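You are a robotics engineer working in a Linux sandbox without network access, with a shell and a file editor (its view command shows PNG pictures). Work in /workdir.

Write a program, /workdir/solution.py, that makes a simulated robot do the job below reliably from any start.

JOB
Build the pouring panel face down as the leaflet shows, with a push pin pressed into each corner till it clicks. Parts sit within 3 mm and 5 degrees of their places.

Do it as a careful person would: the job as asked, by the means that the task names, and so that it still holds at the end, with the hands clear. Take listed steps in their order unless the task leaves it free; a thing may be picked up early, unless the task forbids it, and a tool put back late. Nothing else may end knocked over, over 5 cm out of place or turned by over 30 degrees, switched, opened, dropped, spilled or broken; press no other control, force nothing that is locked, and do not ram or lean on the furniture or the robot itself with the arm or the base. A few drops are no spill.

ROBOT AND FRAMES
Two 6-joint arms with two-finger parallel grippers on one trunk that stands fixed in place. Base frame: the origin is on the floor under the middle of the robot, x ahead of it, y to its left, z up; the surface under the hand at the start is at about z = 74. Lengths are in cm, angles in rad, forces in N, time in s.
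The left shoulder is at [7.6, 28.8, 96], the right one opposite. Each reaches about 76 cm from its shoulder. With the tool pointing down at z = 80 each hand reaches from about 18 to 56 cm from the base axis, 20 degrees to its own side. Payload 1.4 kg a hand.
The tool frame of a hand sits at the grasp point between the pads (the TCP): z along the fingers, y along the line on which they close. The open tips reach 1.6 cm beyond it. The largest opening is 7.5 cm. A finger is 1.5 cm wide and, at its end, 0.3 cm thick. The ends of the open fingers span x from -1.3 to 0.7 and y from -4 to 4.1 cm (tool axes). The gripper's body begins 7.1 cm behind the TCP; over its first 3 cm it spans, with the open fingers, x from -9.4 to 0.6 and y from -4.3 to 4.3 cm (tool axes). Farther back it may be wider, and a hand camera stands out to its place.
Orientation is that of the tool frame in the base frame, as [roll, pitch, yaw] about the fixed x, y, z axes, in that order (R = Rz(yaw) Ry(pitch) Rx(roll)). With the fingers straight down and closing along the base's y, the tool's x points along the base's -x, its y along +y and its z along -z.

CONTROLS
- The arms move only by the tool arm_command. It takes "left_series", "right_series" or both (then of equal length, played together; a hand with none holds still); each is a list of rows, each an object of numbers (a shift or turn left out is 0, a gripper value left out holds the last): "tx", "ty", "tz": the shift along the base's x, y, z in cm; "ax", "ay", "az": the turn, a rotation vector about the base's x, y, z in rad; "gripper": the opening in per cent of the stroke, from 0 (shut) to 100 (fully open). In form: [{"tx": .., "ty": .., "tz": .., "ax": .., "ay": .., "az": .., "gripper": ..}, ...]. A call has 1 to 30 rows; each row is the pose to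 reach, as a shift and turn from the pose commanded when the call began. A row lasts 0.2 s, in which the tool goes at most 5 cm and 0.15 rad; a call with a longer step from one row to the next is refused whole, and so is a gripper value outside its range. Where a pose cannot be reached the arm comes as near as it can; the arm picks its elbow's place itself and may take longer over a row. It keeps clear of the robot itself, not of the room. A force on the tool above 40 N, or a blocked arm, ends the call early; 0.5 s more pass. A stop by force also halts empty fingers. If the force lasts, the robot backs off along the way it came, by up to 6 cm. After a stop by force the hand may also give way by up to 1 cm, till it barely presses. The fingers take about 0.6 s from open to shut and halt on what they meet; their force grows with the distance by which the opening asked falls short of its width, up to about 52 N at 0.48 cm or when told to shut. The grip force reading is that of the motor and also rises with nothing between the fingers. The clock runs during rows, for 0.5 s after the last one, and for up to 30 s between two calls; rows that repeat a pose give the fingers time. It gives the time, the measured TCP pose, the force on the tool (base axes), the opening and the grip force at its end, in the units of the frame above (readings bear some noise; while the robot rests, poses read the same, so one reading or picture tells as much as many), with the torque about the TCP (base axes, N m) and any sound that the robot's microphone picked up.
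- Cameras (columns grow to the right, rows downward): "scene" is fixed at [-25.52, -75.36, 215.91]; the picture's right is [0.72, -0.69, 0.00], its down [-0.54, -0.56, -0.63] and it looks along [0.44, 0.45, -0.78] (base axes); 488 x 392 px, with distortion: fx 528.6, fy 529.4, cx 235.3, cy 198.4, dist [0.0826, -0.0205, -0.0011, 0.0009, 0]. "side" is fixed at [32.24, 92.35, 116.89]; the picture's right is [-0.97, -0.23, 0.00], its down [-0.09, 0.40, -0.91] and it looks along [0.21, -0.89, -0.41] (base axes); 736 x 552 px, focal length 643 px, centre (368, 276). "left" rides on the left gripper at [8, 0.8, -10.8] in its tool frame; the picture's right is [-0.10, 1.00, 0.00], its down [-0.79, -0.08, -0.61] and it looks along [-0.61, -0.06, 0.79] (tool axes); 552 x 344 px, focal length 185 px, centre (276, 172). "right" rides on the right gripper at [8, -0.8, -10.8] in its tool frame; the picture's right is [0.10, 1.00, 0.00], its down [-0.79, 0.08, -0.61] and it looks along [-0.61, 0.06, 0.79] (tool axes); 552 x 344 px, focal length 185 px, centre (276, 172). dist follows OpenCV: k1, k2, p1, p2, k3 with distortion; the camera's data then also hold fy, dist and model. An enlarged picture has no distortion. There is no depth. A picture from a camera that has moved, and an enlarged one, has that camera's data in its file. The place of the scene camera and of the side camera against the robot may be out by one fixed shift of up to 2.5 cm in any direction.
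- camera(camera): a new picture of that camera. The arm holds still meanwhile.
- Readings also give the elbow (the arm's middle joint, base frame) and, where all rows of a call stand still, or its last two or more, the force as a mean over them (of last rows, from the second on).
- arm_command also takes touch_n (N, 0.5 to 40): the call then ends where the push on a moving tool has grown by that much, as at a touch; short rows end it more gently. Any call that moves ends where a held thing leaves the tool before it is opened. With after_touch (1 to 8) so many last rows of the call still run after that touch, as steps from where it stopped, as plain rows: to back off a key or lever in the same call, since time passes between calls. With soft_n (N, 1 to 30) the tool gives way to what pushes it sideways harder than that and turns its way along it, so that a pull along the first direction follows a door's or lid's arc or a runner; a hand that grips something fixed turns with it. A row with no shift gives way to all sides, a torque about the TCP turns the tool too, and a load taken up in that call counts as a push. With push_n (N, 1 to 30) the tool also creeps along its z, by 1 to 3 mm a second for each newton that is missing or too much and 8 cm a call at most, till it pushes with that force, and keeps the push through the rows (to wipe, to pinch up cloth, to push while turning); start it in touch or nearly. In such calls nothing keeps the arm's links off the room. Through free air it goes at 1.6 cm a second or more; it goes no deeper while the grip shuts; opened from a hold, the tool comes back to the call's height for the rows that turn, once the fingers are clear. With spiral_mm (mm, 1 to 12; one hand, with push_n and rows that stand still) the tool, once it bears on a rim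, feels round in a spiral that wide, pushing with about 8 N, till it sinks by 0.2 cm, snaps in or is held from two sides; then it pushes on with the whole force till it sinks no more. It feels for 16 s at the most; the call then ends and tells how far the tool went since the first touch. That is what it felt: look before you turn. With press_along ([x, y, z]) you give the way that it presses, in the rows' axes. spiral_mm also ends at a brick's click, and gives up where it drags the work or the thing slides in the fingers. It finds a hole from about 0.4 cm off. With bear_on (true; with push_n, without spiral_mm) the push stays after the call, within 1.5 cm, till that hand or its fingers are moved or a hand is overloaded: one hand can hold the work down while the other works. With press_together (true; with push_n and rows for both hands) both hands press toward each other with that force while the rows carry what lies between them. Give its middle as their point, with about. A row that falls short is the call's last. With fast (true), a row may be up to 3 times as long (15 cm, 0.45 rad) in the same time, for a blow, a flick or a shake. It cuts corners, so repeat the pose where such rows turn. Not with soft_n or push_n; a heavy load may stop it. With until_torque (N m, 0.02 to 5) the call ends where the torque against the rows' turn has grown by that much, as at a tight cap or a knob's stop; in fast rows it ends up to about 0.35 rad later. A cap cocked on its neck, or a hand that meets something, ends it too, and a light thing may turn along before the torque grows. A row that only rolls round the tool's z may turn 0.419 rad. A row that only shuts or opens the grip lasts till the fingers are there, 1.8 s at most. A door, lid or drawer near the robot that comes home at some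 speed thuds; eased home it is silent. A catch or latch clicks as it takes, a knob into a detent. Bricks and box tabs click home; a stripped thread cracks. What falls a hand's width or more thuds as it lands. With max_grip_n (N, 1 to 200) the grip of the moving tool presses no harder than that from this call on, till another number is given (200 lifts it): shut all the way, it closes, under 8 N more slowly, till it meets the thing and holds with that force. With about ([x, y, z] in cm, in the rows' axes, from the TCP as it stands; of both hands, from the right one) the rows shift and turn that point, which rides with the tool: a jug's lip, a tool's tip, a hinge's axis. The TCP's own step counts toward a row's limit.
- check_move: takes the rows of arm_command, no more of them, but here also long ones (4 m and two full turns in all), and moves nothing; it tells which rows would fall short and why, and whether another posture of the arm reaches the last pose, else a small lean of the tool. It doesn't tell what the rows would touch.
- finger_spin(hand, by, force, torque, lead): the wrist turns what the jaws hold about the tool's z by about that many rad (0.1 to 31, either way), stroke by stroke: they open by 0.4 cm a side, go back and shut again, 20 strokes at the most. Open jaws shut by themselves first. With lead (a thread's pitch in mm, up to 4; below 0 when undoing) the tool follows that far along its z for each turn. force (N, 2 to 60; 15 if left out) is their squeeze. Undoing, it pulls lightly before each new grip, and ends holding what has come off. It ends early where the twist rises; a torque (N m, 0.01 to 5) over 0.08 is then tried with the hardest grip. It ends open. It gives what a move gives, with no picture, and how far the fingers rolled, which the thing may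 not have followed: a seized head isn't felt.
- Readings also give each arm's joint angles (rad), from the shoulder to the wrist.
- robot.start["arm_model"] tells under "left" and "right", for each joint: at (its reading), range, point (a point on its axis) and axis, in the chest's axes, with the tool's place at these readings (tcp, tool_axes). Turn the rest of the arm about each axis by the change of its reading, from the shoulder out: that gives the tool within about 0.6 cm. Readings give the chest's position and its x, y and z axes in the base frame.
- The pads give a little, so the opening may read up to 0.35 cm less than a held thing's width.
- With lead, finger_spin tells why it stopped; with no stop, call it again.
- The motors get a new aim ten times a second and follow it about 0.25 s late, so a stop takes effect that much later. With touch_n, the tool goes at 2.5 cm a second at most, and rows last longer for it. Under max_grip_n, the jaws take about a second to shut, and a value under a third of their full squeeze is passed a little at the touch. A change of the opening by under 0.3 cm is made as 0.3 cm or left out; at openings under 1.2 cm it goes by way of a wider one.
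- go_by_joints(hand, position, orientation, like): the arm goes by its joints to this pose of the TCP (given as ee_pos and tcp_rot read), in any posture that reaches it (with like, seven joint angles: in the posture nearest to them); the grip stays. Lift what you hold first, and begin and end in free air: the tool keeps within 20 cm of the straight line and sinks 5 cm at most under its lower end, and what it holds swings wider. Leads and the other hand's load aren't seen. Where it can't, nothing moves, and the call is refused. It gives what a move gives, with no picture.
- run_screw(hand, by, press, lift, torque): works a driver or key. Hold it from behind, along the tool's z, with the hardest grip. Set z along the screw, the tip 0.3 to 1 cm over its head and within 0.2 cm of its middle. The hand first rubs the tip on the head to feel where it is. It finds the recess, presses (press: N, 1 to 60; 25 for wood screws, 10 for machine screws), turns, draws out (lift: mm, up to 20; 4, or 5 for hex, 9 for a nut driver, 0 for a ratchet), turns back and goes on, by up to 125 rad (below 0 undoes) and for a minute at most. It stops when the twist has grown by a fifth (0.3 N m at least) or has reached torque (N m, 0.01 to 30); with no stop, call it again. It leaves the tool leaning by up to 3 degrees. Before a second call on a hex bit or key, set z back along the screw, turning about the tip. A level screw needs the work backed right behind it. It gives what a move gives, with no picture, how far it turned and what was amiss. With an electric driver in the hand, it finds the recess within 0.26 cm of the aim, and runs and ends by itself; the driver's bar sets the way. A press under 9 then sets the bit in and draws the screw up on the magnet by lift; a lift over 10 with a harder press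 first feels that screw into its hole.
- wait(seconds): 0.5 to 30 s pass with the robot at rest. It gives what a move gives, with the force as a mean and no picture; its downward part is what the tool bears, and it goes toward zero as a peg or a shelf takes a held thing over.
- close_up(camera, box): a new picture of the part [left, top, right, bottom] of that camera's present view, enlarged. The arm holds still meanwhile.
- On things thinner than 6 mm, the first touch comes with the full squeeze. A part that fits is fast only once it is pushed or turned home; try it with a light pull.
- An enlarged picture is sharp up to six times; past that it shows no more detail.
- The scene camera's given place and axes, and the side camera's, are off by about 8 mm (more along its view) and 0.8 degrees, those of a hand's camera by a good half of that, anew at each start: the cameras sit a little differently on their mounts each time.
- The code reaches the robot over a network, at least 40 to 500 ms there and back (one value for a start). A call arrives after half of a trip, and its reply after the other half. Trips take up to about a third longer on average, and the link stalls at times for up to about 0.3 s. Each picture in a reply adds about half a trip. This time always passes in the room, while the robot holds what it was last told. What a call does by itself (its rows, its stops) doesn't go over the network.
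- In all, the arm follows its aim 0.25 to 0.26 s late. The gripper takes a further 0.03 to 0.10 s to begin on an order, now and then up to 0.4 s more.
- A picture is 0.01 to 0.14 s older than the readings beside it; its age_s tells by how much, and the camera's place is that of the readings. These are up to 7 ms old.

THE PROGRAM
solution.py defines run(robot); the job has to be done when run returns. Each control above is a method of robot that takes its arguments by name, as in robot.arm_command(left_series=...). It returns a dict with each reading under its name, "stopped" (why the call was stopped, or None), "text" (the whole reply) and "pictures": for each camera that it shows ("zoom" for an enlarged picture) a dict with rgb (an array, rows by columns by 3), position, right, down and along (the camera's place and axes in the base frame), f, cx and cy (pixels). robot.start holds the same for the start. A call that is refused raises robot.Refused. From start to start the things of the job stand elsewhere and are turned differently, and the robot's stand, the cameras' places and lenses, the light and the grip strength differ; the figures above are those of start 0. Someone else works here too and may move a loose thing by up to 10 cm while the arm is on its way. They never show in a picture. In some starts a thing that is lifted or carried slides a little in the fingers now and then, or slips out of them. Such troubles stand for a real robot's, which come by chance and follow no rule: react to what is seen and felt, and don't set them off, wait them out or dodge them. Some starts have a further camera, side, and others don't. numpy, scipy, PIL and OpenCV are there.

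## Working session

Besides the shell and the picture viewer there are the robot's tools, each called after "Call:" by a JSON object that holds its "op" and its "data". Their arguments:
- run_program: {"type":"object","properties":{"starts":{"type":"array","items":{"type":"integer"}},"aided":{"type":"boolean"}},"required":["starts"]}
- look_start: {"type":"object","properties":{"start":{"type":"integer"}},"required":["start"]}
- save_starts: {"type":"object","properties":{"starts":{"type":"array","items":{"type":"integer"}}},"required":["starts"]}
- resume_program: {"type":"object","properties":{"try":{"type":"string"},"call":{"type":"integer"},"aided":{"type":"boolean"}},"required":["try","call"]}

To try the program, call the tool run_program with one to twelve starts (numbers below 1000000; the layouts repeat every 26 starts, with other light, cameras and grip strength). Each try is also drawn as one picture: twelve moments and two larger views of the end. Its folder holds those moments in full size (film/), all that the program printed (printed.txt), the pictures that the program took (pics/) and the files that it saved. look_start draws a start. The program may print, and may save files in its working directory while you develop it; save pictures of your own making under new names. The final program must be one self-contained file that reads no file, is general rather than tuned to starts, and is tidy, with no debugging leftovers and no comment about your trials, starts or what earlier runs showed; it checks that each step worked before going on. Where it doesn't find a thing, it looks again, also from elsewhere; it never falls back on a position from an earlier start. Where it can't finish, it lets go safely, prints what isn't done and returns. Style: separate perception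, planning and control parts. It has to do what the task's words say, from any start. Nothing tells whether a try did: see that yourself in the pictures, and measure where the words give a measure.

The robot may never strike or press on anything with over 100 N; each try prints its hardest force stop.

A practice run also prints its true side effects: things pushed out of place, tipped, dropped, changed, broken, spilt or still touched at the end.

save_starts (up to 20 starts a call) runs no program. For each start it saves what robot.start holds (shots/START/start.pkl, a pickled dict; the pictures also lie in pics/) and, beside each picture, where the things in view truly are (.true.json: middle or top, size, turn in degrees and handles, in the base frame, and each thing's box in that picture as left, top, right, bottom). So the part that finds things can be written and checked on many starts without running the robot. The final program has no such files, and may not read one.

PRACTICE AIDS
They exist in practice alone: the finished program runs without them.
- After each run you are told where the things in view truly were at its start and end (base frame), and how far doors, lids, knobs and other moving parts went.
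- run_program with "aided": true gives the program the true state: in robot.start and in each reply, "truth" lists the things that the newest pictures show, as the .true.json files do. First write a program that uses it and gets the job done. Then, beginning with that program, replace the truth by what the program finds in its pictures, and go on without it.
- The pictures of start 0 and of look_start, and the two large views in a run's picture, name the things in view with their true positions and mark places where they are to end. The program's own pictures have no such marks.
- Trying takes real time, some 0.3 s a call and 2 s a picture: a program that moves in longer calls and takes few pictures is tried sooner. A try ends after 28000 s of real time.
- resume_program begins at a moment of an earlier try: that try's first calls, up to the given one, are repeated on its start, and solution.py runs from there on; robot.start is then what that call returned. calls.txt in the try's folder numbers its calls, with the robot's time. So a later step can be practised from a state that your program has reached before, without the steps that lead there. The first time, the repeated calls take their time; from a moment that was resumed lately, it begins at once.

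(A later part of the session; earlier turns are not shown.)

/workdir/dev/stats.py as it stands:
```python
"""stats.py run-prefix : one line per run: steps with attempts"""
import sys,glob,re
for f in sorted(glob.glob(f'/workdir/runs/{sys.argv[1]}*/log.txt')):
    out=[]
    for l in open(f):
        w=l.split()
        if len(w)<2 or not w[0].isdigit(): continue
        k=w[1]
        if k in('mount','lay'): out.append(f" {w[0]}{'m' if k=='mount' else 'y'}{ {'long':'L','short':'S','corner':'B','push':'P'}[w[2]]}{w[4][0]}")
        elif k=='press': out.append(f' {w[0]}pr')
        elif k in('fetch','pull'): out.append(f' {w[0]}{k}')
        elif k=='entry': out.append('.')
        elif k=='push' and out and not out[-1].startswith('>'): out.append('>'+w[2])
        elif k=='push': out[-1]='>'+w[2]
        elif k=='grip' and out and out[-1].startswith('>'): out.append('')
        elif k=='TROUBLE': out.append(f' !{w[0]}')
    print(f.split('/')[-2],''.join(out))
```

Call:
{"op": "run_program", "data": {"starts": [53,56,57,59,60,63,67,68,70,73,76,77]}}

```text
start 53: the program ran to its end; ended at 1156 s after 769 calls; force stops 0; side effects: none; picture: runs/042_start53/film.png
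truly, at the start (base frame, cm): long bar middle [48.4, 22.4, 75.0], turned -1.0 degrees; short bar middle [46.9, -17.4, 75.0], turned 0.0 degrees; long bar middle [51.5, 27.5, 75.0], turned 4.0 degrees; short bar middle [45.7, -40.9, 75.0], turned 173.0 degrees; corner block middle [33.3, 48.3, 74.9], turned 162.0 degrees; corner block middle [42.6, 38.5, 74.9], turned 29.0 degrees; corner block middle [36.9, -29.3, 74.9], turned -94.0 degrees; corner block middle [46.3, -23.4, 74.9], turned 91.0 degrees; blue push pin middle [64.7, -9.6, 75.2], turned 160.0 degrees; blue push pin middle [31.9, -20.0, 75.2], turned 172.0 degrees; blue push pin middle [55.0, -26.6, 75.2], turned -48.0 degrees; blue push pin middle [65.9, -35.1, 75.2], turned 6.0 degrees; birch panel middle [47.0, 2.0, 75.9], turned -90.0 degrees
truly, at the end (base frame, cm): long bar middle [37.9, 1.8, 75.9], turned -90.0 degrees; short bar middle [46.9, -9.6, 75.9], turned 0.0 degrees; long bar middle [55.8, 1.9, 75.9], turned -90.0 degrees; short bar middle [46.8, 13.5, 75.9], turned -180.0 degrees; corner block middle [48.0, 2.6, 75.8], turned -32.0 degrees; corner block middle [54.2, 11.9, 76.4], turned 1.0 degrees; corner block middle [54.3, -8.0, 76.4], turned -90.0 degrees; corner block middle [39.5, -8.0, 76.4], turned -180.0 degrees; blue push pin middle [33.8, 22.3, 75.2], turned 153.0 degrees; blue push pin middle [31.9, -20.0, 75.2], turned 172.0 degrees; blue push pin middle [55.0, -26.6, 75.2], turned -48.0 degrees; blue push pin middle [39.1, -17.7, 75.2], turned 53.0 degrees
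LEFT {'corner block': 1, 'push pin': 4} real 1062 troubles ['165:a long bar is not where it was', '732:a corner block is not where it w', '738:there is no way for a corner blo', '743:there is no way for a corner blo', '748:there is no way for a corner blo', '753:there is no way for a corner blo', '758:there is no way for a corner blo', '763:there is no way for a corner blo', '768:there is no way for a corner blo']

start 56: the program ran to its end; ended at 1668 s after 1210 calls; force stops 0; side effects: none; picture: runs/042_start56/film.png
truly, at the start (base frame, cm): long bar middle [39.5, 32.9, 75.0], turned -1.0 degrees; short bar middle [40.1, -9.3, 75.0], turned -4.0 degrees; long bar middle [47.7, 40.0, 75.0], turned -168.0 degrees; short bar middle [41.1, -15.1, 75.0], turned 1.0 degrees; corner block middle [56.4, 50.3, 74.9], turned 140.0 degrees; corner block middle [29.3, 56.9, 74.9], turned -168.0 degrees; corner block middle [41.8, -28.8, 74.9], turned 16.0 degrees; corner block middle [52.6, -33.5, 74.9], turned 76.0 degrees; blue push pin middle [37.8, -6.6, 75.2], turned -104.0 degrees; blue push pin middle [53.5, -23.0, 75.4], turned 163.0 degrees; blue push pin middle [56.7, -2.4, 75.2], turned 166.0 degrees; blue push pin middle [69.8, -22.9, 75.2], turned -9.0 degrees; birch panel middle [42.0, 12.0, 75.9], turned -90.0 degrees; panel leaflet middle [75.7, 9.1, 87.3], turned -98.0 degrees
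truly, at the end (base frame, cm): long bar middle [51.1, 12.0, 75.9], turned -91.0 degrees; short bar middle [41.9, 0.6, 75.9], turned -1.0 degrees; long bar middle [33.1, 12.2, 75.9], turned 89.0 degrees; short bar middle [42.2, 23.6, 75.9], turned -1.0 degrees; corner block middle [34.8, 22.0, 76.4], turned 88.0 degrees; corner block middle [49.5, 21.9, 76.4], turned 0.0 degrees; corner block middle [34.6, 2.3, 76.4], turned 179.0 degrees; corner block middle [49.3, 2.1, 76.4], turned -91.0 degrees; blue push pin middle [33.3, 23.7, 78.4], turned -114.0 degrees; blue push pin middle [32.9, 0.7, 78.4], turned -80.0 degrees; blue push pin middle [50.9, 0.5, 78.4], turned -167.0 degrees; blue push pin middle [51.2, 23.5, 78.4], turned -107.0 degrees
LEFT {} real 1176 troubles ['191:the right arm was stopped: stopp', '479:the corner block does not go on ']

start 57: the program ran to its end; ended at 1582 s after 1121 calls; force stops 1, the hardest at 40 N; side effects: none; picture: runs/042_start57/film.png
truly, at the start (base frame, cm): long bar middle [56.7, 43.8, 75.0], turned -84.0 degrees; short bar middle [28.6, -16.7, 75.0], turned -90.0 degrees; long bar middle [34.0, 60.4, 75.0], turned 76.0 degrees; short bar middle [34.2, -1.5, 75.0], turned 2.0 degrees; corner block middle [44.0, 61.9, 74.9], turned 126.0 degrees; corner block middle [37.1, 39.8, 74.9], turned -66.0 degrees; corner block middle [35.6, -17.8, 74.9], turned -165.0 degrees; corner block middle [45.4, -11.8, 74.9], turned 158.0 degrees; blue push pin middle [50.9, -12.1, 75.2], turned 169.0 degrees; blue push pin middle [61.0, 18.9, 75.2], turned 15.0 degrees; blue push pin middle [45.0, -27.9, 75.2], turned -143.0 degrees; blue push pin middle [62.8, 0.9, 75.2], turned -147.0 degrees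; birch panel middle [42.0, 17.0, 75.9], turned -90.0 degrees
truly, at the end (base frame, cm): long bar middle [32.8, 17.0, 75.9], turned -90.0 degrees; short bar middle [41.9, 5.5, 75.9], turned 0.0 degrees; long bar middle [50.8, 17.0, 75.9], turned -90.0 degrees; short bar middle [41.8, 28.5, 75.9], turned 0.0 degrees; corner block middle [49.1, 26.9, 76.4], turned 0.0 degrees; corner block middle [49.1, 7.1, 76.4], turned -90.0 degrees; corner block middle [34.4, 7.0, 76.4], turned 179.0 degrees; corner block middle [34.3, 26.9, 76.4], turned 90.0 degrees; blue push pin middle [50.7, 28.6, 78.4], turned 177.0 degrees; blue push pin middle [32.7, 28.5, 78.4], turned -153.0 degrees; blue push pin middle [32.8, 5.5, 78.4], turned -76.0 degrees; blue push pin middle [50.7, 5.6, 78.4], turned 13.0 degrees
LEFT {} real 1162 troubles ['150:the left arm was stopped: stoppe']

start 59: the program ran to its end; ended at 2350 s after 1238 calls; force stops 0; side effects: none; picture: runs/042_start59/film.png
truly, at the start (base frame, cm): long bar middle [40.6, 32.5, 75.0], turned -177.0 degrees; short bar middle [32.9, -9.5, 75.0], turned 1.0 degrees; long bar middle [37.5, 42.7, 75.0], turned -11.0 degrees; short bar middle [34.5, -14.8, 75.0], turned -1.0 degrees; corner block middle [29.5, 54.5, 74.9], turned 65.0 degrees; corner block middle [39.5, 54.9, 74.9], turned -14.0 degrees; corner block middle [37.6, -31.3, 74.9], turned -41.0 degrees; corner block middle [24.2, -21.0, 74.9], turned -94.0 degrees; blue push pin middle [40.3, -4.4, 75.3], turned -38.0 degrees; blue push pin middle [57.0, 1.9, 75.2], turned -94.0 degrees; blue push pin middle [52.2, 12.4, 75.2], turned -137.0 degrees; blue push pin middle [55.9, -17.5, 75.2], turned -120.0 degrees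; birch panel middle [37.0, 12.0, 75.9], turned -90.0 degrees
truly, at the end (base frame, cm): long bar middle [45.9, 12.0, 75.9], turned 90.0 degrees; short bar middle [37.0, 23.5, 75.9], turned 0.0 degrees; long bar middle [27.9, 12.1, 75.9], turned -90.0 degrees; short bar middle [37.0, 0.5, 75.9], turned 0.0 degrees; corner block middle [29.5, 22.0, 76.4], turned 90.0 degrees; corner block middle [44.4, 22.0, 76.4], turned 0.0 degrees; corner block middle [44.4, 2.1, 76.4], turned -90.0 degrees; corner block middle [43.5, 1.5, 78.4], turned 150.0 degrees; blue push pin middle [40.3, -4.4, 75.3], turned -38.0 degrees; blue push pin middle [52.8, 21.6, 75.2], turned 164.0 degrees; blue push pin middle [52.2, 12.4, 75.2], turned -137.0 degrees; blue push pin middle [55.9, -17.5, 75.2], turned -120.0 degrees
LEFT {'corner block': 1, 'push pin': 4} real 1958 troubles ['115:the left arm was stopped: stoppe', '636:there is no way for a corner blo', '661:there is no way for a corner blo', '757:there is no way for a corner blo', '860:there is no way for a corner blo', '958:there is no way for a corner blo', '1056:there is no way for a corner blo', '1148:there is no way for a corner blo', '1237:there is no way for a corner blo']

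start 60: the program ran to its end; ended at 1843 s after 1209 calls; force stops 0; side effects: none; picture: runs/042_start60/film.png
truly, at the start (base frame, cm): long bar middle [50.2, 34.1, 75.0], turned -2.0 degrees; short bar middle [60.3, 9.4, 75.0], turned -95.0 degrees; long bar middle [24.0, 44.7, 75.0], turned -86.0 degrees; short bar middle [41.9, -16.9, 75.0], turned -1.0 degrees; corner block middle [41.3, 43.1, 74.9], turned -98.0 degrees; corner block middle [61.5, 44.6, 74.9], turned 57.0 degrees; corner block middle [50.0, -10.0, 74.9], turned -95.0 degrees; corner block middle [29.0, -34.1, 74.9], turned -101.0 degrees; blue push pin middle [25.1, -2.6, 75.2], turned -126.0 degrees; blue push pin middle [63.2, -22.3, 75.2], turned 9.0 degrees; blue push pin middle [45.2, -34.8, 75.2], turned 178.0 degrees; blue push pin middle [26.1, -8.5, 75.2], turned 76.0 degrees; birch panel middle [42.0, 12.0, 75.9], turned -90.0 degrees
truly, at the end (base frame, cm): long bar middle [50.9, 11.8, 75.9], turned -89.0 degrees; short bar middle [41.6, 23.1, 75.9], turned 1.0 degrees; long bar middle [32.9, 11.4, 75.9], turned 91.0 degrees; short bar middle [42.2, 0.0, 75.9], turned 1.0 degrees; corner block middle [49.0, 21.7, 76.4], turned 1.0 degrees; corner block middle [49.5, 1.8, 76.4], turned -88.0 degrees; corner block middle [34.7, 1.5, 76.4], turned -178.0 degrees; corner block middle [34.4, 21.3, 76.4], turned 92.0 degrees; blue push pin middle [32.6, 22.8, 78.4], turned -137.0 degrees; blue push pin middle [50.6, 23.2, 78.4], turned -108.0 degrees; blue push pin middle [51.1, 0.3, 78.4], turned 176.0 degrees; blue push pin middle [33.2, -0.2, 78.4], turned -93.0 degrees
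LEFT {} real 1272 troubles ['168:a long bar is not where it was', '766:the corner block does not go on ']

start 63: the program ran to its end; ended at 3050 s after 1608 calls; force stops 0; side effects: none; picture: runs/042_start63/film.png
truly, at the start (base frame, cm): long bar middle [43.5, 31.9, 75.0], turned -2.0 degrees; short bar middle [34.1, -9.2, 75.0], turned 170.0 degrees; long bar middle [32.8, 39.1, 75.0], turned -11.0 degrees; short bar middle [26.1, -24.4, 75.0], turned -128.0 degrees; corner block middle [30.1, 51.0, 74.9], turned -61.0 degrees; corner block middle [46.8, 48.0, 74.9], turned 64.0 degrees; corner block middle [65.2, -19.9, 74.9], turned -164.0 degrees; corner block middle [43.5, -21.9, 74.9], turned 77.0 degrees; blue push pin middle [54.2, 12.1, 75.2], turned 175.0 degrees; blue push pin middle [45.8, -35.8, 75.2], turned -154.0 degrees; blue push pin middle [59.4, -10.0, 75.2], turned -79.0 degrees; blue push pin middle [55.4, -27.5, 75.2], turned -121.0 degrees; birch panel middle [37.0, 12.0, 75.9], turned -90.0 degrees
truly, at the end (base frame, cm): long bar middle [46.0, 11.9, 75.9], turned -90.0 degrees; short bar middle [37.0, 23.5, 75.9], turned 180.0 degrees; long bar middle [28.0, 12.1, 75.9], turned 90.0 degrees; short bar middle [37.0, 0.5, 75.9], turned 180.0 degrees; corner block middle [44.4, 22.0, 76.4], turned 0.0 degrees; corner block middle [44.3, 2.0, 76.4], turned -90.0 degrees; corner block middle [29.6, 2.1, 76.4], turned 180.0 degrees; corner block middle [53.4, 13.3, 76.0], turned 2.0 degrees; blue push pin middle [55.9, 10.9, 75.2], turned 131.0 degrees; blue push pin middle [45.8, -35.8, 75.2], turned -154.0 degrees; blue push pin middle [59.4, -10.0, 75.2], turned -79.0 degrees; blue push pin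 middle [55.4, -27.5, 75.2], turned -121.0 degrees
LEFT {'corner block': 1, 'push pin': 4} real 2531 troubles ['883:there is no way for a corner blo', '976:there is no way for a corner blo', '1084:there is no way for a corner blo', '1190:there is no way for a corner blo', '1299:there is no way for a corner blo', '1405:there is no way for a corner blo', '1499:there is no way for a corner blo', '1607:there is no way for a corner blo']

start 67: the program ran to its end; ended at 1700 s after 1175 calls; force stops 0; side effects: none; picture: runs/042_start67/film.png
truly, at the start (base frame, cm): long bar middle [49.2, 29.9, 75.0], turned -24.0 degrees; short bar middle [27.2, -12.6, 75.0], turned 99.0 degrees; long bar middle [36.6, 40.8, 75.0], turned 2.0 degrees; short bar middle [62.8, -32.7, 75.0], turned 70.0 degrees; corner block middle [38.0, 56.2, 74.9], turned -105.0 degrees; corner block middle [60.2, 15.5, 74.9], turned 26.0 degrees; corner block middle [28.0, -28.7, 74.9], turned -21.0 degrees; corner block middle [38.2, -15.5, 74.9], turned -117.0 degrees; blue push pin middle [61.3, 0.0, 75.2], turned 164.0 degrees; blue push pin middle [40.6, -26.1, 75.2], turned 148.0 degrees; blue push pin middle [50.0, -26.1, 75.2], turned -120.0 degrees; blue push pin middle [58.0, -11.0, 75.2], turned -50.0 degrees; birch panel middle [42.0, 7.0, 75.9], turned -90.0 degrees
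truly, at the end (base frame, cm): long bar middle [33.1, 7.0, 75.9], turned -90.0 degrees; short bar middle [42.2, -4.5, 75.9], turned -180.0 degrees; long bar middle [51.1, 7.0, 75.9], turned -90.0 degrees; short bar middle [42.0, 18.5, 75.9], turned 0.0 degrees; corner block middle [49.5, -2.9, 76.4], turned -90.0 degrees; corner block middle [34.7, 16.8, 76.4], turned 90.0 degrees; corner block middle [34.8, -3.0, 76.4], turned -179.0 degrees; corner block middle [49.4, 17.0, 76.4], turned 0.0 degrees; blue push pin middle [51.1, -4.5, 78.4], turned -151.0 degrees; blue push pin middle [51.0, 18.5, 78.4], turned -162.0 degrees; blue push pin middle [33.2, -4.5, 78.4], turned -84.0 degrees; blue push pin middle [33.1, 18.5, 78.4], turned -124.0 degrees
LEFT {} real 1236 troubles []

start 68: the program ran to its end; ended at 3512 s after 1965 calls; force stops 0; side effects: none; picture: runs/042_start68/film.png
truly, at the start (base frame, cm): long bar middle [42.1, 26.5, 75.0], turned -179.0 degrees; short bar middle [37.2, -13.1, 75.0], turned -11.0 degrees; long bar middle [62.8, 16.6, 75.0], turned -92.0 degrees; short bar middle [39.5, -25.3, 75.0], turned 2.0 degrees; corner block middle [44.2, 34.8, 74.9], turned -97.0 degrees; corner block middle [34.2, 47.8, 74.9], turned 55.0 degrees; corner block middle [51.8, -39.1, 74.9], turned 6.0 degrees; corner block middle [40.1, -33.0, 74.9], turned 46.0 degrees; blue push pin middle [52.6, -26.4, 75.2], turned 75.0 degrees; blue push pin middle [66.2, -30.5, 75.2], turned -134.0 degrees; blue push pin middle [56.3, -46.2, 75.2], turned -54.0 degrees; blue push pin middle [54.7, -9.9, 75.2], turned -97.0 degrees; birch panel middle [42.0, 7.0, 75.9], turned -90.0 degrees
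truly, at the end (base frame, cm): long bar middle [51.0, 6.5, 75.9], turned 90.0 degrees; short bar middle [42.1, -5.0, 75.9], turned 0.0 degrees; long bar middle [33.0, 6.4, 75.9], turned -90.0 degrees; short bar middle [41.9, 18.1, 75.9], turned 0.0 degrees; corner block middle [34.5, 16.4, 76.4], turned 90.0 degrees; corner block middle [49.3, 16.5, 76.4], turned 0.0 degrees; corner block middle [49.4, -3.4, 76.4], turned -90.0 degrees; corner block middle [34.5, 14.3, 78.3], turned -178.0 degrees; blue push pin middle [52.6, -26.4, 75.2], turned 75.0 degrees; blue push pin middle [42.7, -13.0, 75.2], turned -92.0 degrees; blue push pin middle [56.3, -46.2, 75.2], turned -54.0 degrees; blue push pin middle [56.6, -9.6, 75.2], turned 67.0 degrees
LEFT {'corner block': 1, 'push pin': 4} real 2985 troubles ['300:there is no way for a long bar', '438:there is no way for a long bar', '945:a corner block is not where it w', '1099:the corner block does not go on ', '1270:the corner block does not go on ', '1305:the panel is not where it was', '1384:there is no way for a corner blo', '1484:there is no way for a corner blo', '1566:there is no way for a corner blo', '1656:there is no way for a corner blo', '1746:there is no way for a corner blo', '1868:there is no way for a corner blo', '1946:there is no way for a corner blo', '1964:there is no way for a corner blo']

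start 70: the program ran to its end; ended at 2232 s after 1606 calls; force stops 0; side effects: none; picture: runs/042_start70/film.png
truly, at the start (base frame, cm): long bar middle [60.7, 18.8, 75.0], turned -97.0 degrees; short bar middle [41.0, -8.9, 75.0], turned -1.0 degrees; long bar middle [53.3, 46.4, 75.0], turned -130.0 degrees; short bar middle [40.0, -32.7, 75.0], turned 177.0 degrees; corner block middle [38.2, 39.8, 74.9], turned 27.0 degrees; corner block middle [38.9, 60.1, 74.9], turned 83.0 degrees; corner block middle [36.6, -22.9, 74.9], turned -78.0 degrees; corner block middle [47.4, -16.9, 74.9], turned 77.0 degrees; blue push pin middle [25.5, -10.1, 75.2], turned -159.0 degrees; blue push pin middle [61.0, 1.9, 75.2], turned -134.0 degrees; blue push pin middle [55.7, -32.6, 75.2], turned -118.0 degrees; blue push pin middle [34.2, -15.6, 75.2], turned -110.0 degrees; birch panel middle [42.0, 12.0, 75.9], turned -90.0 degrees
truly, at the end (base frame, cm): long bar middle [33.2, 10.8, 75.9], turned -89.0 degrees; short bar middle [42.4, -0.6, 75.9], turned 1.0 degrees; long bar middle [51.1, 11.1, 75.9], turned 91.0 degrees; short bar middle [42.0, 22.5, 75.9], turned 1.0 degrees; corner block middle [49.7, 1.2, 76.4], turned -88.0 degrees; corner block middle [49.3, 21.0, 76.4], turned 1.0 degrees; corner block middle [34.6, 20.6, 76.4], turned 91.0 degrees; corner block middle [41.1, -5.8, 74.9], turned 167.0 degrees; blue push pin middle [33.0, 22.2, 78.4], turned -125.0 degrees; blue push pin middle [51.3, -0.4, 78.4], turned 88.0 degrees; blue push pin middle [33.4, -0.7, 78.4], turned -102.0 degrees; blue push pin middle [50.9, 22.6, 78.4], turned 90.0 degrees
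LEFT {} real 1669 troubles ['135:the left arm was stopped: stoppe', '163:the fingers have not got the lon', '178:the fingers have not got the lon', '183:a long bar is not where it was', '799:the corner block does not go on ', '922:the corner block does not go on ', '1016:there is no way for a corner blo', '1045:the fingers have not got the cor', '1048:a corner block is not where it w', '1344:a push pin is not where it was', '1394:a push pin does not sit right', '1420:the panel is not where it was']

start 73: the program ran to its end; ended at 2879 s after 2313 calls; force stops 0; side effects: none; picture: runs/042_start73/film.png
truly, at the start (base frame, cm): long bar middle [42.2, 28.3, 75.0], turned -2.0 degrees; short bar middle [30.8, -7.5, 75.0], turned 89.0 degrees; long bar middle [53.2, 45.1, 75.0], turned 91.0 degrees; short bar middle [46.7, -16.1, 75.0], turned 154.0 degrees; corner block middle [37.5, 36.2, 74.9], turned 55.0 degrees; corner block middle [61.9, 34.3, 74.9], turned 64.0 degrees; corner block middle [34.0, -28.6, 74.9], turned -93.0 degrees; corner block middle [55.4, -37.7, 74.9], turned 28.0 degrees; blue push pin middle [67.6, -20.4, 75.2], turned -22.0 degrees; blue push pin middle [68.3, -28.5, 75.2], turned 169.0 degrees; blue push pin middle [43.2, -33.4, 75.2], turned -85.0 degrees; blue push pin middle [45.9, -26.0, 75.2], turned -158.0 degrees; birch panel middle [47.0, 7.0, 75.9], turned -90.0 degrees
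truly, at the end (base frame, cm): long bar middle [53.8, 6.8, 75.9], turned -90.0 degrees; short bar middle [44.9, -4.7, 75.9], turned -180.0 degrees; long bar middle [35.8, 6.7, 75.9], turned -90.0 degrees; short bar middle [45.2, 7.6, 75.9], turned 71.0 degrees; corner block middle [46.6, 19.6, 75.8], turned -37.0 degrees; corner block middle [53.2, 30.2, 74.9], turned -161.0 degrees; corner block middle [34.0, -28.6, 74.9], turned -93.0 degrees; corner block middle [55.4, -37.7, 74.9], turned 28.0 degrees; blue push pin middle [51.3, -13.1, 75.2], turned -8.0 degrees; blue push pin middle [48.4, -16.7, 75.2], turned -176.0 degrees; blue push pin middle [43.2, -33.4, 75.2], turned -85.0 degrees; blue push pin middle [45.9, -26.0, 75.2], turned -158.0 degrees; birch panel middle [44.8, 6.8, 75.9], turned -90.0 degrees; panel leaflet middle [79.9, 11.6, 87.3], turned -90.0 degrees
LEFT {'short bar': 1, 'corner block': 4, 'push pin': 4} real 2118 troubles ['119:the fingers have not got the lon', '141:the fingers have not got the lon', '252:a long bar is not where it was', '672:the panel is not where it was', '957:the short bar does not go on its', '1115:the short bar does not go on its', '1256:the short bar does not go on its', '1390:the short bar does not go on its', '1593:the short bar does not go on its', '1729:the short bar does not go on its', '1861:the short bar does not go on its', '1874:a corner block is not where it w', '1990:the short bar does not go on its', '2139:the short bar does not go on its', '2283:the short bar does not go on its', '2311:the left arm was stopped: stoppe']

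start 76: the program ran to its end; ended at 1914 s after 1200 calls; force stops 0; side effects: none; picture: runs/042_start76/film.png
truly, at the start (base frame, cm): long bar middle [52.5, 25.6, 75.0], turned -164.0 degrees; short bar middle [42.3, -19.2, 75.0], turned 2.0 degrees; long bar middle [24.2, 14.8, 75.0], turned -94.0 degrees; short bar middle [41.9, -24.9, 75.0], turned 180.0 degrees; corner block middle [32.8, 45.1, 74.9], turned 13.0 degrees; corner block middle [27.2, 33.3, 74.9], turned 78.0 degrees; corner block middle [29.9, -42.9, 74.9], turned 28.0 degrees; corner block middle [39.4, -47.0, 74.9], turned 88.0 degrees; blue push pin middle [28.3, -20.1, 75.2], turned 173.0 degrees; blue push pin middle [61.5, 0.3, 75.2], turned 135.0 degrees; blue push pin middle [38.7, -35.6, 75.2], turned -112.0 degrees; blue push pin middle [72.1, -26.8, 75.2], turned 51.0 degrees; birch panel middle [42.0, 2.0, 75.9], turned -90.0 degrees
truly, at the end (base frame, cm): long bar middle [51.0, 2.0, 75.9], turned 90.0 degrees; short bar middle [42.0, 13.5, 75.9], turned 0.0 degrees; long bar middle [33.1, 2.0, 75.9], turned -90.0 degrees; short bar middle [42.0, -9.5, 75.9], turned 180.0 degrees; corner block middle [49.4, 11.9, 76.4], turned 0.0 degrees; corner block middle [34.6, 11.9, 76.4], turned 89.0 degrees; corner block middle [34.7, -7.9, 76.4], turned 180.0 degrees; corner block middle [49.4, -7.9, 76.4], turned -89.0 degrees; blue push pin middle [51.0, -9.5, 78.4], turned 164.0 degrees; blue push pin middle [51.0, 13.5, 78.4], turned -137.0 degrees; blue push pin middle [33.1, -9.5, 78.4], turned -104.0 degrees; blue push pin middle [33.1, 13.5, 78.4], turned 4.0 degrees
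LEFT {} real 1512 troubles ['222:the right hand has no clear way']

start 77: the program ran to its end; ended at 276 s after 131 calls; force stops 0; side effects: pp long1 is still touched; picture: runs/042_start77/film.png
truly, at the start (base frame, cm): long bar middle [30.4, 28.3, 75.0], turned 98.0 degrees; short bar middle [30.8, -3.5, 75.0], turned 75.0 degrees; long bar middle [47.8, 39.0, 75.0], turned 163.0 degrees; short bar middle [36.4, -30.7, 75.0], turned -83.0 degrees; corner block middle [69.4, 44.6, 74.9], turned 39.0 degrees; corner block middle [64.5, 27.6, 74.9], turned -113.0 degrees; corner block middle [44.7, -10.2, 74.9], turned -151.0 degrees; corner block middle [51.8, -20.1, 74.9], turned -110.0 degrees; blue push pin middle [64.8, 13.1, 75.2], turned -173.0 degrees; blue push pin middle [64.5, -27.3, 75.2], turned 168.0 degrees; blue push pin middle [56.7, -39.4, 75.2], turned -62.0 degrees; blue push pin middle [66.7, 3.6, 75.2], turned 124.0 degrees; birch panel middle [47.0, 12.0, 75.9], turned -90.0 degrees
truly, at the end (base frame, cm): long bar middle [30.4, 28.3, 75.0], turned 98.0 degrees; short bar middle [30.8, -3.5, 75.0], turned 75.0 degrees; long bar middle [44.2, 22.3, 80.5], turned -134.0 degrees; short bar middle [36.4, -30.7, 75.0], turned -83.0 degrees; corner block middle [69.4, 44.6, 74.9], turned 39.0 degrees; corner block middle [64.5, 27.6, 74.9], turned -113.0 degrees; corner block middle [44.7, -10.2, 74.9], turned -151.0 degrees; corner block middle [51.8, -20.1, 74.9], turned -110.0 degrees; blue push pin middle [64.8, 13.1, 75.2], turned -173.0 degrees; blue push pin middle [64.5, -27.3, 75.2], turned 168.0 degrees; blue push pin middle [56.7, -39.4, 75.2], turned -62.0 degrees; blue push pin middle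 [66.7, 3.6, 75.2], turned 124.0 degrees; birch panel middle [47.0, 12.0, 75.9], turned -90.0 degrees; panel leaflet middle [83.4, 15.5, 87.3], turned -85.0 degrees
LEFT {'long bar': 2, 'short bar': 2, 'corner block': 4, 'push pin': 4} real 629 troubles ['131:there is no way for a long bar', '131:there is no way for a long bar', '131:there is no way for a long bar', '131:there is no way for a long bar', '131:there is no way for a long bar', '131:there is no way for a long bar', '131:there is no way for a long bar', '131:there is no way for a long bar', '131:there is no place for the long b']
```

```bash
cd /workdir; wc -l src/*.py; cat tmp/js1.txt | tail -60; python3 dev/stats.py 042 | tail -80
```

```text
   136 src/a_base.py
   397 src/b_shapes.py
   290 src/c_fit.py
   272 src/d_find.py
   162 src/e_kinematics.py
   490 src/f_plan.py
   200 src/g_control.py
   184 src/h_survey.py
   304 src/i_skills.py
   178 src/j_job.py
  2613 total
17 rS(Fc77,-43>67,-47;-13)(Fp81,-30>77,-21;-10)(Fp77,-21>68,-14;-15)y41,-18 lLm1.9 PULL lLm0.1 rSm1.0 rCy48,-19 rPey38,18 rPy37,-16 rSm1.1 lCm0.3 rCm0.3 lCm1.8 rCm1.8 rPm0.1 lPm0.1 rPm1.9 rPy43,-17 rPm1.9 | t21 max4
19 lL(Fc75,3>70,9;-13)(Fp78,-11>78,-13;-2)m1.9 PULL rS(Fp78,-13>76,-25;-9)(Fp76,-25>66,-31;-13)y44,-1 lLm0.1 lSm1.0 rPy41,-1 lCy48,37 lCy56,38 rSm1.0 lCm0.3 lCm0.4 lCm1.8 rCm1.8 lPm0.1 rPy48,-3 rPm0.1 rPy38,-1 rPm1.9 rPy38,-1 rPm1.9 | t48 max7
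20 lLm1.9 PULL lLm0.3 rSm1.0 lPy49,26 lSm1.1 lCm0.3 lCm0.3 rCm1.8 !there is no way for a corner block !there is no way for a corner block !there is no way for a corner block | t31 max4
17 rS(Fc77,-43>68,-48;-13)(Fp81,-30>75,-40;-10)y41,-18 rS(Fp75,-40>73,-42;-3)(Fp73,-42>70,-42;-9)y59,-20 lLm1.9 PULL lLm0.1 rSm1.0 rCy48,-19 rPy40,-16 rPy37,20 rSm1.1 lCm0.3 rCm0.3 lCm1.8 rCm1.8 lPm0.1 rPm0.1 rPm1.9 rPy43,-17 rPm1.9 | t28 max4
19 lL(Fc75,3>70,8;-13)(Fp77,-11>79,-16;-4)m1.9 PULL rS(Fp79,-16>74,-26;-13)(Fp74,-26>73,-28;-5)y44,-1 lLm0.1 lSm1.0 lCy48,37 lCy43,-4 rPey48,-8 rSm1.0 lCm0.3 lCm0.4 lCm1.8 rCm1.8 rPm0.1 lPy52,24 lPm0.1 rPy38,-1 rPm1.9 rPy38,-1 rPm1.9 | t59 max8
20 lLm1.9 PULL lLm0.3 rSm1.0 lPy39,27 lSm1.1 lCm0.3 lCm0.3 rCm1.8 !there is no way for a corner block !there is no way for a corner block !there is no way for a corner block | t31 max4
17 rS(Fc77,-43>68,-46;-13)(Fp80,-30>76,-23;-10)(Fp76,-23>74,-21;-3)(Fp74,-21>73,-24;-2)y41,-18 lLm1.9 PULL lLm0.1 rSm1.0 rCy48,-19 rPy37,20 rPy37,-16 rSm1.1 lCm0.3 rCm0.3 lCm1.8 rCm1.8 lPm0.1 rPm0.1 rPm1.9 rPm1.9 | t56 max5
19 lL(Fc75,3>71,8;-13)m1.9 PULL rS(Fp78,-10>76,-18;-9)(Fp76,-18>75,-20;-3)y44,-1 lL(Fp75,-20>75,-25;-4)y51,17 rS(Fp75,-25>67,-32;-11)y44,-1 lLm0.1 lSm1.0 rPy39,-4 lCy48,37 lCy56,38 rSm1.0 lCm0.3 lCm0.4 lCm1.8 rCm1.8 rPm0.1 rPm1.9 rPy42,-15 lPm0.1 rPy38,-1 rPm1.9 | t79 max11
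20 lLm1.9 PULL lLm0.3 rSm1.0 lPey51,25 lSm1.1 lCm0.3 lCm0.3 rCm1.8 !there is no way for a corner block !there is no way for a corner block !there is no way for a corner block | t36 max5
17 rS(Fc77,-43>65,-43;-13)(Fp68,-5>67,-8;-11)(Fp80,-30>75,-21;-10)(Fp75,-21>73,-25;-9)y41,-18 lLm1.9 PULL lLm0.1 rSm1.0 rCy50,-19 rPy37,20 rSm1.1 lCm0.3 rCm0.3 lCm1.8 rCm1.8 lPm0.1 rPm0.1 rPy43,-17 rPm1.9 rPey49,-19 rPm1.9 | t43 max8
19 lL(Fc75,3>72,11;-13)(Fp78,-11>78,-16;-3)(Fp78,-16>78,-19;-0)m1.9 PULL rS(Fp78,-19>74,-27;-14)(Fp74,-27>66,-33;-11)y44,-1 lLm0.1 lSm1.0 rPy39,-4 lCy48,37 lCy56,38 rSm1.0 lCm0.3 lCm0.4 lCm1.8 rCm1.8 rPm0.1 rPm1.9 rPy41,-1 lPm0.1 rPy38,-1 rPm1.9 | t64 max12
20 lLm1.9 PULL lLm0.3 rSm1.0 lPey41,-12 lSm1.1 lCm0.3 lCm0.3 rCm1.8 !there is no way for a corner block !there is no way for a corner block !there is no way for a corner block | t45 max6
14 rS(Fp74,-26>68,-35;-16)(Fc79,-14>73,-22;-12)y36,33 lLm1.9 PULL lLm0.1 lSm1.0 rPy33,24 rPy39,-14 rCy39,29 rSm1.0 lCm0.3 rCm0.3 lCm1.8 lCm1.8 lPm0.1 rPm0.1 rPy40,-11 rPm1.9 rPy44,-12 rPm1.9 | t32 max6
14 rS(Fp74,-26>72,-36;-16)(Fc79,-14>70,-7;-10)(Fc70,-7>68,-5;-12)y36,33 lLm1.9 PULL lLm0.1 lSm1.0 rCy34,28 rPey48,-28 rPy39,-14 rSm1.0 lCm0.3 rCm0.3 lCm1.8 lCm1.8 rPm0.1 rPm0.1 rPy44,-12 rPm1.9 rPy40,-11 rPm1.9 | t27 max5
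22 rS(Fc75,-25>74,-33;-15)y41,-12 lLm1.9 PULL lLm0.2 rSm1.0 rPy45,-36 rCy49,-13 lSm1.0 rCm0.3 lCm0.3 rCm1.8 lCm1.8 rPm0.1 rPm0.1 rPm1.9 rPy48,-11 rPm1.9 | t12 max2
22 rS(Fc75,-25>75,-32;-15)(Fc75,-32>73,-37;-13)y41,-12 lLm1.9 PULL lLm0.2 rSm1.0 rCy49,-13 rPy39,-14 lSm1.0 rCm0.3 lCm0.3 rCm1.8 lCm1.8 rPm0.1 rPm0.1 rPm1.9 rPy40,-11 rPm1.9 | t13 max2
042_start53  105mLl 131mLl. !165 184mLl. 239mSr 271mSr. 319yPr 345yPr 371mSr 409ySr 440mSr... 547mBr. 594mBl 617mBl. 665mBr. 717yBr !732 !738 !743 !748 !753 !758 !763 !768
042_start56  98mLl. 142mLl. 190mSr !191 215mSl. 276yPl 304yPr 332mSl. 385mBl..... !479 480yBl 506mBl. 554mBr. 598mBr. 650mBl 675mBl..... 814mPr. 834pr>8>17 889mPl. 914pr>8>17 979mPr 1014yPl 1042mPr. 1065pr>8>13 1119yPr 1148mPr. 1173pr>8>17
042_start57  108mLl. !150 169mLl 214mLl. 268mSl. 310yPl 338mSl 366mSl. 408mBl. 459mBl 482mBl. 534mBr. 582mBl 606mBl. 652mPl 682yPl 711mPl. 735pr>8>22 787mPl 812mPr. 834pr>8>17 880yPl 907mPl 933mPl.. 986pr>8>17 1034yPl 1061mPr. 1082pr>8>17
042_start59  !115 136mLl. 189mLl. 238mSl.. 306yPl 333mSr 359mSr.. 425mBl. 470mBl 495mBl. 540mBr. 581mBr !636 !661 !757 !860 !958 !1056 !1148 !1237
042_start60  106mLl 132mLl. !168 188mLl. 240mSr. 295yBl 323yPr 357mSl 381mSl. 436mBl 463mBl. 516mBl 542mBl.. 611mBr 637mBl..... !766 767yBl 793mBl. 839mBr 862mBr. 918mPr. 945pr>8>17 998mPr. 1020pr>8>22 1076mPr. 1099pr>8>17 1150mPr. 1177pr>8>22
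042_start63  94mLl. 149mLl 178yLr 212yLl 243mLl. 300mSl 322mSl. 366yBr 394mSr 419mSr.. 503mBl. 553mBl 577mBl. 619mBr 744mBr. !883 !976 !1084 !1190 !1299 !1405 !1499 !1607
042_start67  97mLl 119yLl 148yLl 180mLl. 237mLl. 289mSl 316mSr. 361yPr 388mSr 416mSl. 467mBr 494mBl. 536mBl 564mBl... 663mBl. 707mBr.... 806mPl.. 859pr>8>17 908mPr. 934pr>8>17 985yPr 1012mPr. 1043pr>8>22 1090yPr 1116mPr. 1140pr>8>22
042_start68  111mLl. 155mLl !300 !438 459mLr. 509mSr 542mSr. 602yPr 629mSl 656mSl. 701mBl. 745mBl 772mBr. 817mBr !945 999mBr..... !1099 1100yBr 1132mBl..... !1270 1271yBl 1298mBl !1305 1318mBl.. !1384 !1484 !1566 !1656 !1746 !1868 !1946 !1964
042_start70  108mLl !135 !163 !178 !183 211yLl 239mLl. 284mLl 316mLl. 361mSr. 417yPl 446ySr 474mSl 502mSl. 547mBl. 594mBl. 637mBr 661mBr..... !799 800yBr 828mBl..... !922 923yBl 955yBl 981mBl. !1016 !1045 !1048 1078mBl 1099yBl 1127mBl. 1174mPl. 1196pr>8>26>17 1257mPl. 1283pr>8>17 1334yPr !1344 1368mPr. !1394 1413mPl !1420 1424mPl.. 1461pr>8>17 1512yPr 1540mPr. 1561pr>8>17
042_start73  93mLl !119 !141 158mLl... !252 279mLl 313mLl. 371mSr 519yBl 550yPr 583yPr 612mSl.. !672 678mSl. 717pull 807mSl 834mSl..... !957 958ySl 989mSr..... !1115 1116ySr 1149mSl..... !1256 1257ySl 1281mSl..... !1390 1391ySl 1419ySr 1449ySr 1478mSr..... !1593 1594ySr 1622mSl..... !1729 1730ySl 1757mSl..... !1861 1862ySl !1874 1892mSl..... !1990 1991ySl 2022mSl..... !2139 2140ySl 2169mSr..... !2283 2284ySr !2311
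042_start76  110mLl. 168mLl. 222fetch !222 222ySr 249ySr 277fetch 328ySr 355mSr 379mSr. 422yPr 449mSr 475mSl. 525mBr 549mBr. 594mBl. 636mBr 661mBr.. 725mBl. 776mPr. 796pr>8>22 852mPl 877yPl 904mPl. 923pr>8>17 972yPr 1000mPr. 1023pr>8>22 1083yPr 1109mPr 1132mPr. 1154pr>8>26>17
042_start77  108mLl !131 !131 !131 !131 !131 !131 !131 !131 !131
```

```bash
cd /workdir; cat src/j_job.py
```

```text
# ====================================================================== job

class Job:
    """Works through the leaflet; each step is chosen by how things then stand."""

    STEPS = 150
    PATIENCE = 8    # steps that may fail in a row
    STROKES = 14
    GATHERINGS = 10
    DRAWS = 5

    def __init__(self, robot):
        self.refused = robot.Refused
        self.scene = Scene()
        self.robot = Robot(robot, self.scene)
        self.survey = Survey(self.robot)
        self.planner = Planner(self.scene, self.robot.hands)
        self.worker = Worker(self.robot)
        self.strokes = self.gatherings = self.draws = 0

    def holder(self):
        return next((hand for hand in self.robot.hands if hand.load), None)

    def standing_pins(self):
        return [pin for pin in self.scene.parts(PIN) if pin.base is self.scene.panel and pin.local[2, 3] > DOWEL_HEIGHT + 0.1]

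    def left_to_do(self):
        """How many parts of each kind are not yet in place, for the kinds that have any."""
        left = {shape.name: len(free_seats(self.scene, shape)) + len(self.standing_pins()) * (shape is PIN) for shape in PARTS}
        return {name: count for name, count in left.items() if count}

    def find_missing(self):
        """Looks for what has just gone missing, and for a missing part that is due."""
        scene = self.scene
        if scene.panel_lost:
            self.survey.find_panel_again(self.robot.out[-1])
        scene.panel.pose = flat_pose(*scene.panel.pose[:2, 3], PANEL_Z, yaw_of(scene.panel.pose))
        for shape in filter(scene.missing, PARTS):
            if shape in scene.last_seen or (shape is scene.due() and not scene.loose(shape)):
                self.survey.search([shape], scene.last_seen.pop(shape, None))

    def place_panel(self):
        """Draws the panel to where it can be worked on, if it lies elsewhere; tells whether it did."""
        goal = None if self.holder() or self.draws == self.DRAWS else self.planner.panel_goal()
        move = None if goal is None else self.planner.panel_move(goal)
        if move:
            DEBUG('log', f'pull {move.hand.name} from {self.scene.panel.pose[:2, 3]} to {goal[:2, 3]}')
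            self.draws += 1
            with self.planner.attempt(move.hand, move.take):
                self.worker.draw_panel(move)
        return bool(move)

    def press_pin(self):
        """Presses a pin home, if one stands ready; tells whether it did."""
        pins = [] if self.holder() else self.standing_pins()
        if pins:
            DEBUG('log', 'press')
            hand, tool = self.planner.press_pose(pins[0], self.robot.out[-1])
            with self.planner.attempt(hand, tool):
                self.worker.press(pins[0], hand, tool)
        return bool(pins)

    def take(self, move):
        with self.planner.attempt(move.hand, move.take):
            self.worker.pick(move)

    def last_rake(self):
        return sum(len(self.scene.loose(shape)) for shape in BARS) == 1

    def fetch(self):
        """While there is a bar to rake with, takes a step to bring in a part that is out of reach; tells whether it did."""
        holder = self.holder()
        if self.strokes == self.STROKES or self.scene.due() not in BARS or (holder and holder.load.shape not in BARS):
            return False
        stroke = cheapest_of(stroke for stroke in self.planner.strokes() if stroke.move.part.base is holder)
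        if stroke and holder:
            DEBUG('log', f'fetch {stroke.part.shape.name} {stroke.part.middle.round(1)} by {stroke.shift.round(1)} cost {stroke.cost:.1f} bar x {stroke.start[:3, 0].round(2)} z {stroke.start[:3, 2].round(2)}')
            self.strokes += 1
            if self.last_rake() or holder.load.shape is not self.scene.due():
                holder.plan_to_lay_down()
            with self.planner.attempt(holder, stroke.start @ stroke.move.grasp.pose):
                self.worker.rake(stroke)
        elif stroke:
            DEBUG('log', f'pick rake {stroke.move.hand.name} {stroke.move.part.shape.name} for {stroke.part.middle.round()} cost {stroke.cost:.1f}')
            self.take(stroke.move)
        return bool(stroke)

    def move_aside(self, parts):
        """The cheapest move that takes up one of these parts to lay it down where it can be taken again; or None."""
        return cheapest_of(self.planner.next_move([part], free_seats(self.scene, part.shape), direct=False) for part in parts)

    def gather(self):
        """Takes up a part that is not due, to lay it elsewhere; tells whether it did.

        That is a part on the panel or, before the last rake is used up, one near the end of the arms' reach.
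        """
        scene, planner = self.scene, self.planner
        parts = [part for part in scene.lying() if part.shape is not scene.due()
                 and (scene.on_panel(part) or (self.last_rake() and planner.distance(part.middle) > FAR))]
        if self.holder() or self.gatherings == self.GATHERINGS:
            return False
        move = self.move_aside(parts)
        if move:
            DEBUG('log', f'pick far {move.part.shape.name} {move.hand.name} cost {move.cost:.1f} from {move.part.middle.round()} to {move.put[:3, 3].round()}')
            self.gatherings += 1
            self.take(move)
        return bool(move)

    def bring(self):
        """Takes the next step on a part's way to its seat; a panel that has to be drawn gets its handiest bar first."""
        scene, planner, holder = self.scene, self.planner, self.holder()
        shape = holder.load.shape if holder else scene.due()
        seats = free_seats(scene, shape)
        if len(scene.assembly()) == 1 and planner.panel_goal() is not None:
            seats = [min(seats, key=lambda seat: abs((scene.panel.pose @ seat)[0, 0, 3] - HANDY_X))]
        if holder:
            move = planner.next_move([holder.load], seats, shape is scene.due()) or planner.set_down(holder.load)
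        else:
            parts = scene.loose(shape)
            move = (planner.next_move(list(filter(scene.on_panel, parts)), seats) or planner.next_move(parts, seats)
                    or self.move_aside(part for part in scene.lying() if part.shape is not shape and scene.beside(part, parts)))
        if move is None:
            for part in [] if holder else scene.loose(shape):
                scene.forget(part)
            raise Trouble(f'there is no way for a {shape.name}')
        DEBUG('log', f'{"pick" if not holder else "lay" if move.seat is None else "mount"} {shape.name} {move.hand.name} cost {move.cost:.1f} from {move.part.middle.round()} to {move.put[:3, 3].round()} relay {move.seat is None} q {move.hand.arm.motors_for(move.put @ move.grasp.pose).round(2)}')
        if not holder:
            return self.take(move)
        with planner.attempt(holder, move.put @ move.grasp.pose):
            (self.worker.lay_down if move.seat is None else self.worker.mount)(move)

    def step(self):
        if not self.scene.surveyed():
            return self.survey.begin()
        self.find_missing()
        if not (self.press_pin() or self.place_panel() or self.fetch() or self.gather()):
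            self.bring()

    def succeeds(self, action):
        """Does something, and takes the hands clear if it goes wrong; tells whether it went well."""
        troubles = Trouble, self.refused
        try:
            action()
            return True
        except troubles as trouble:
            DEBUG('log', f'TROUBLE {trouble}')
            print(f'Setback: {trouble}.')
        with contextlib.suppress(*troubles):
            self.robot.recover()
        return False

    def build(self):
        failures = 0
        for _ in range(self.STEPS):
            if not self.left_to_do() or failures == self.PATIENCE:
                break
            DEBUG('step', self)
            failures = 0 if self.succeeds(self.step) else failures + 1

    def leave(self):
        """Lays down what a hand still holds, and takes both hands away."""
        if self.holder():
            move = self.planner.set_down(self.holder().load)
            if move is None:
                raise Trouble(f'there is no place for the {self.holder().load.shape.name}')
            self.worker.lay_down(move)
        self.robot.park()


def run(robot):
    job = Job(robot)
    job.build()
    if not any(job.succeeds(job.leave) for _ in range(3)):
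        print('Not done: the hands are not clear of the work.')
    for name, count in job.left_to_do().items():
        print(f'Not done: {count} x {name} not in place.')
```

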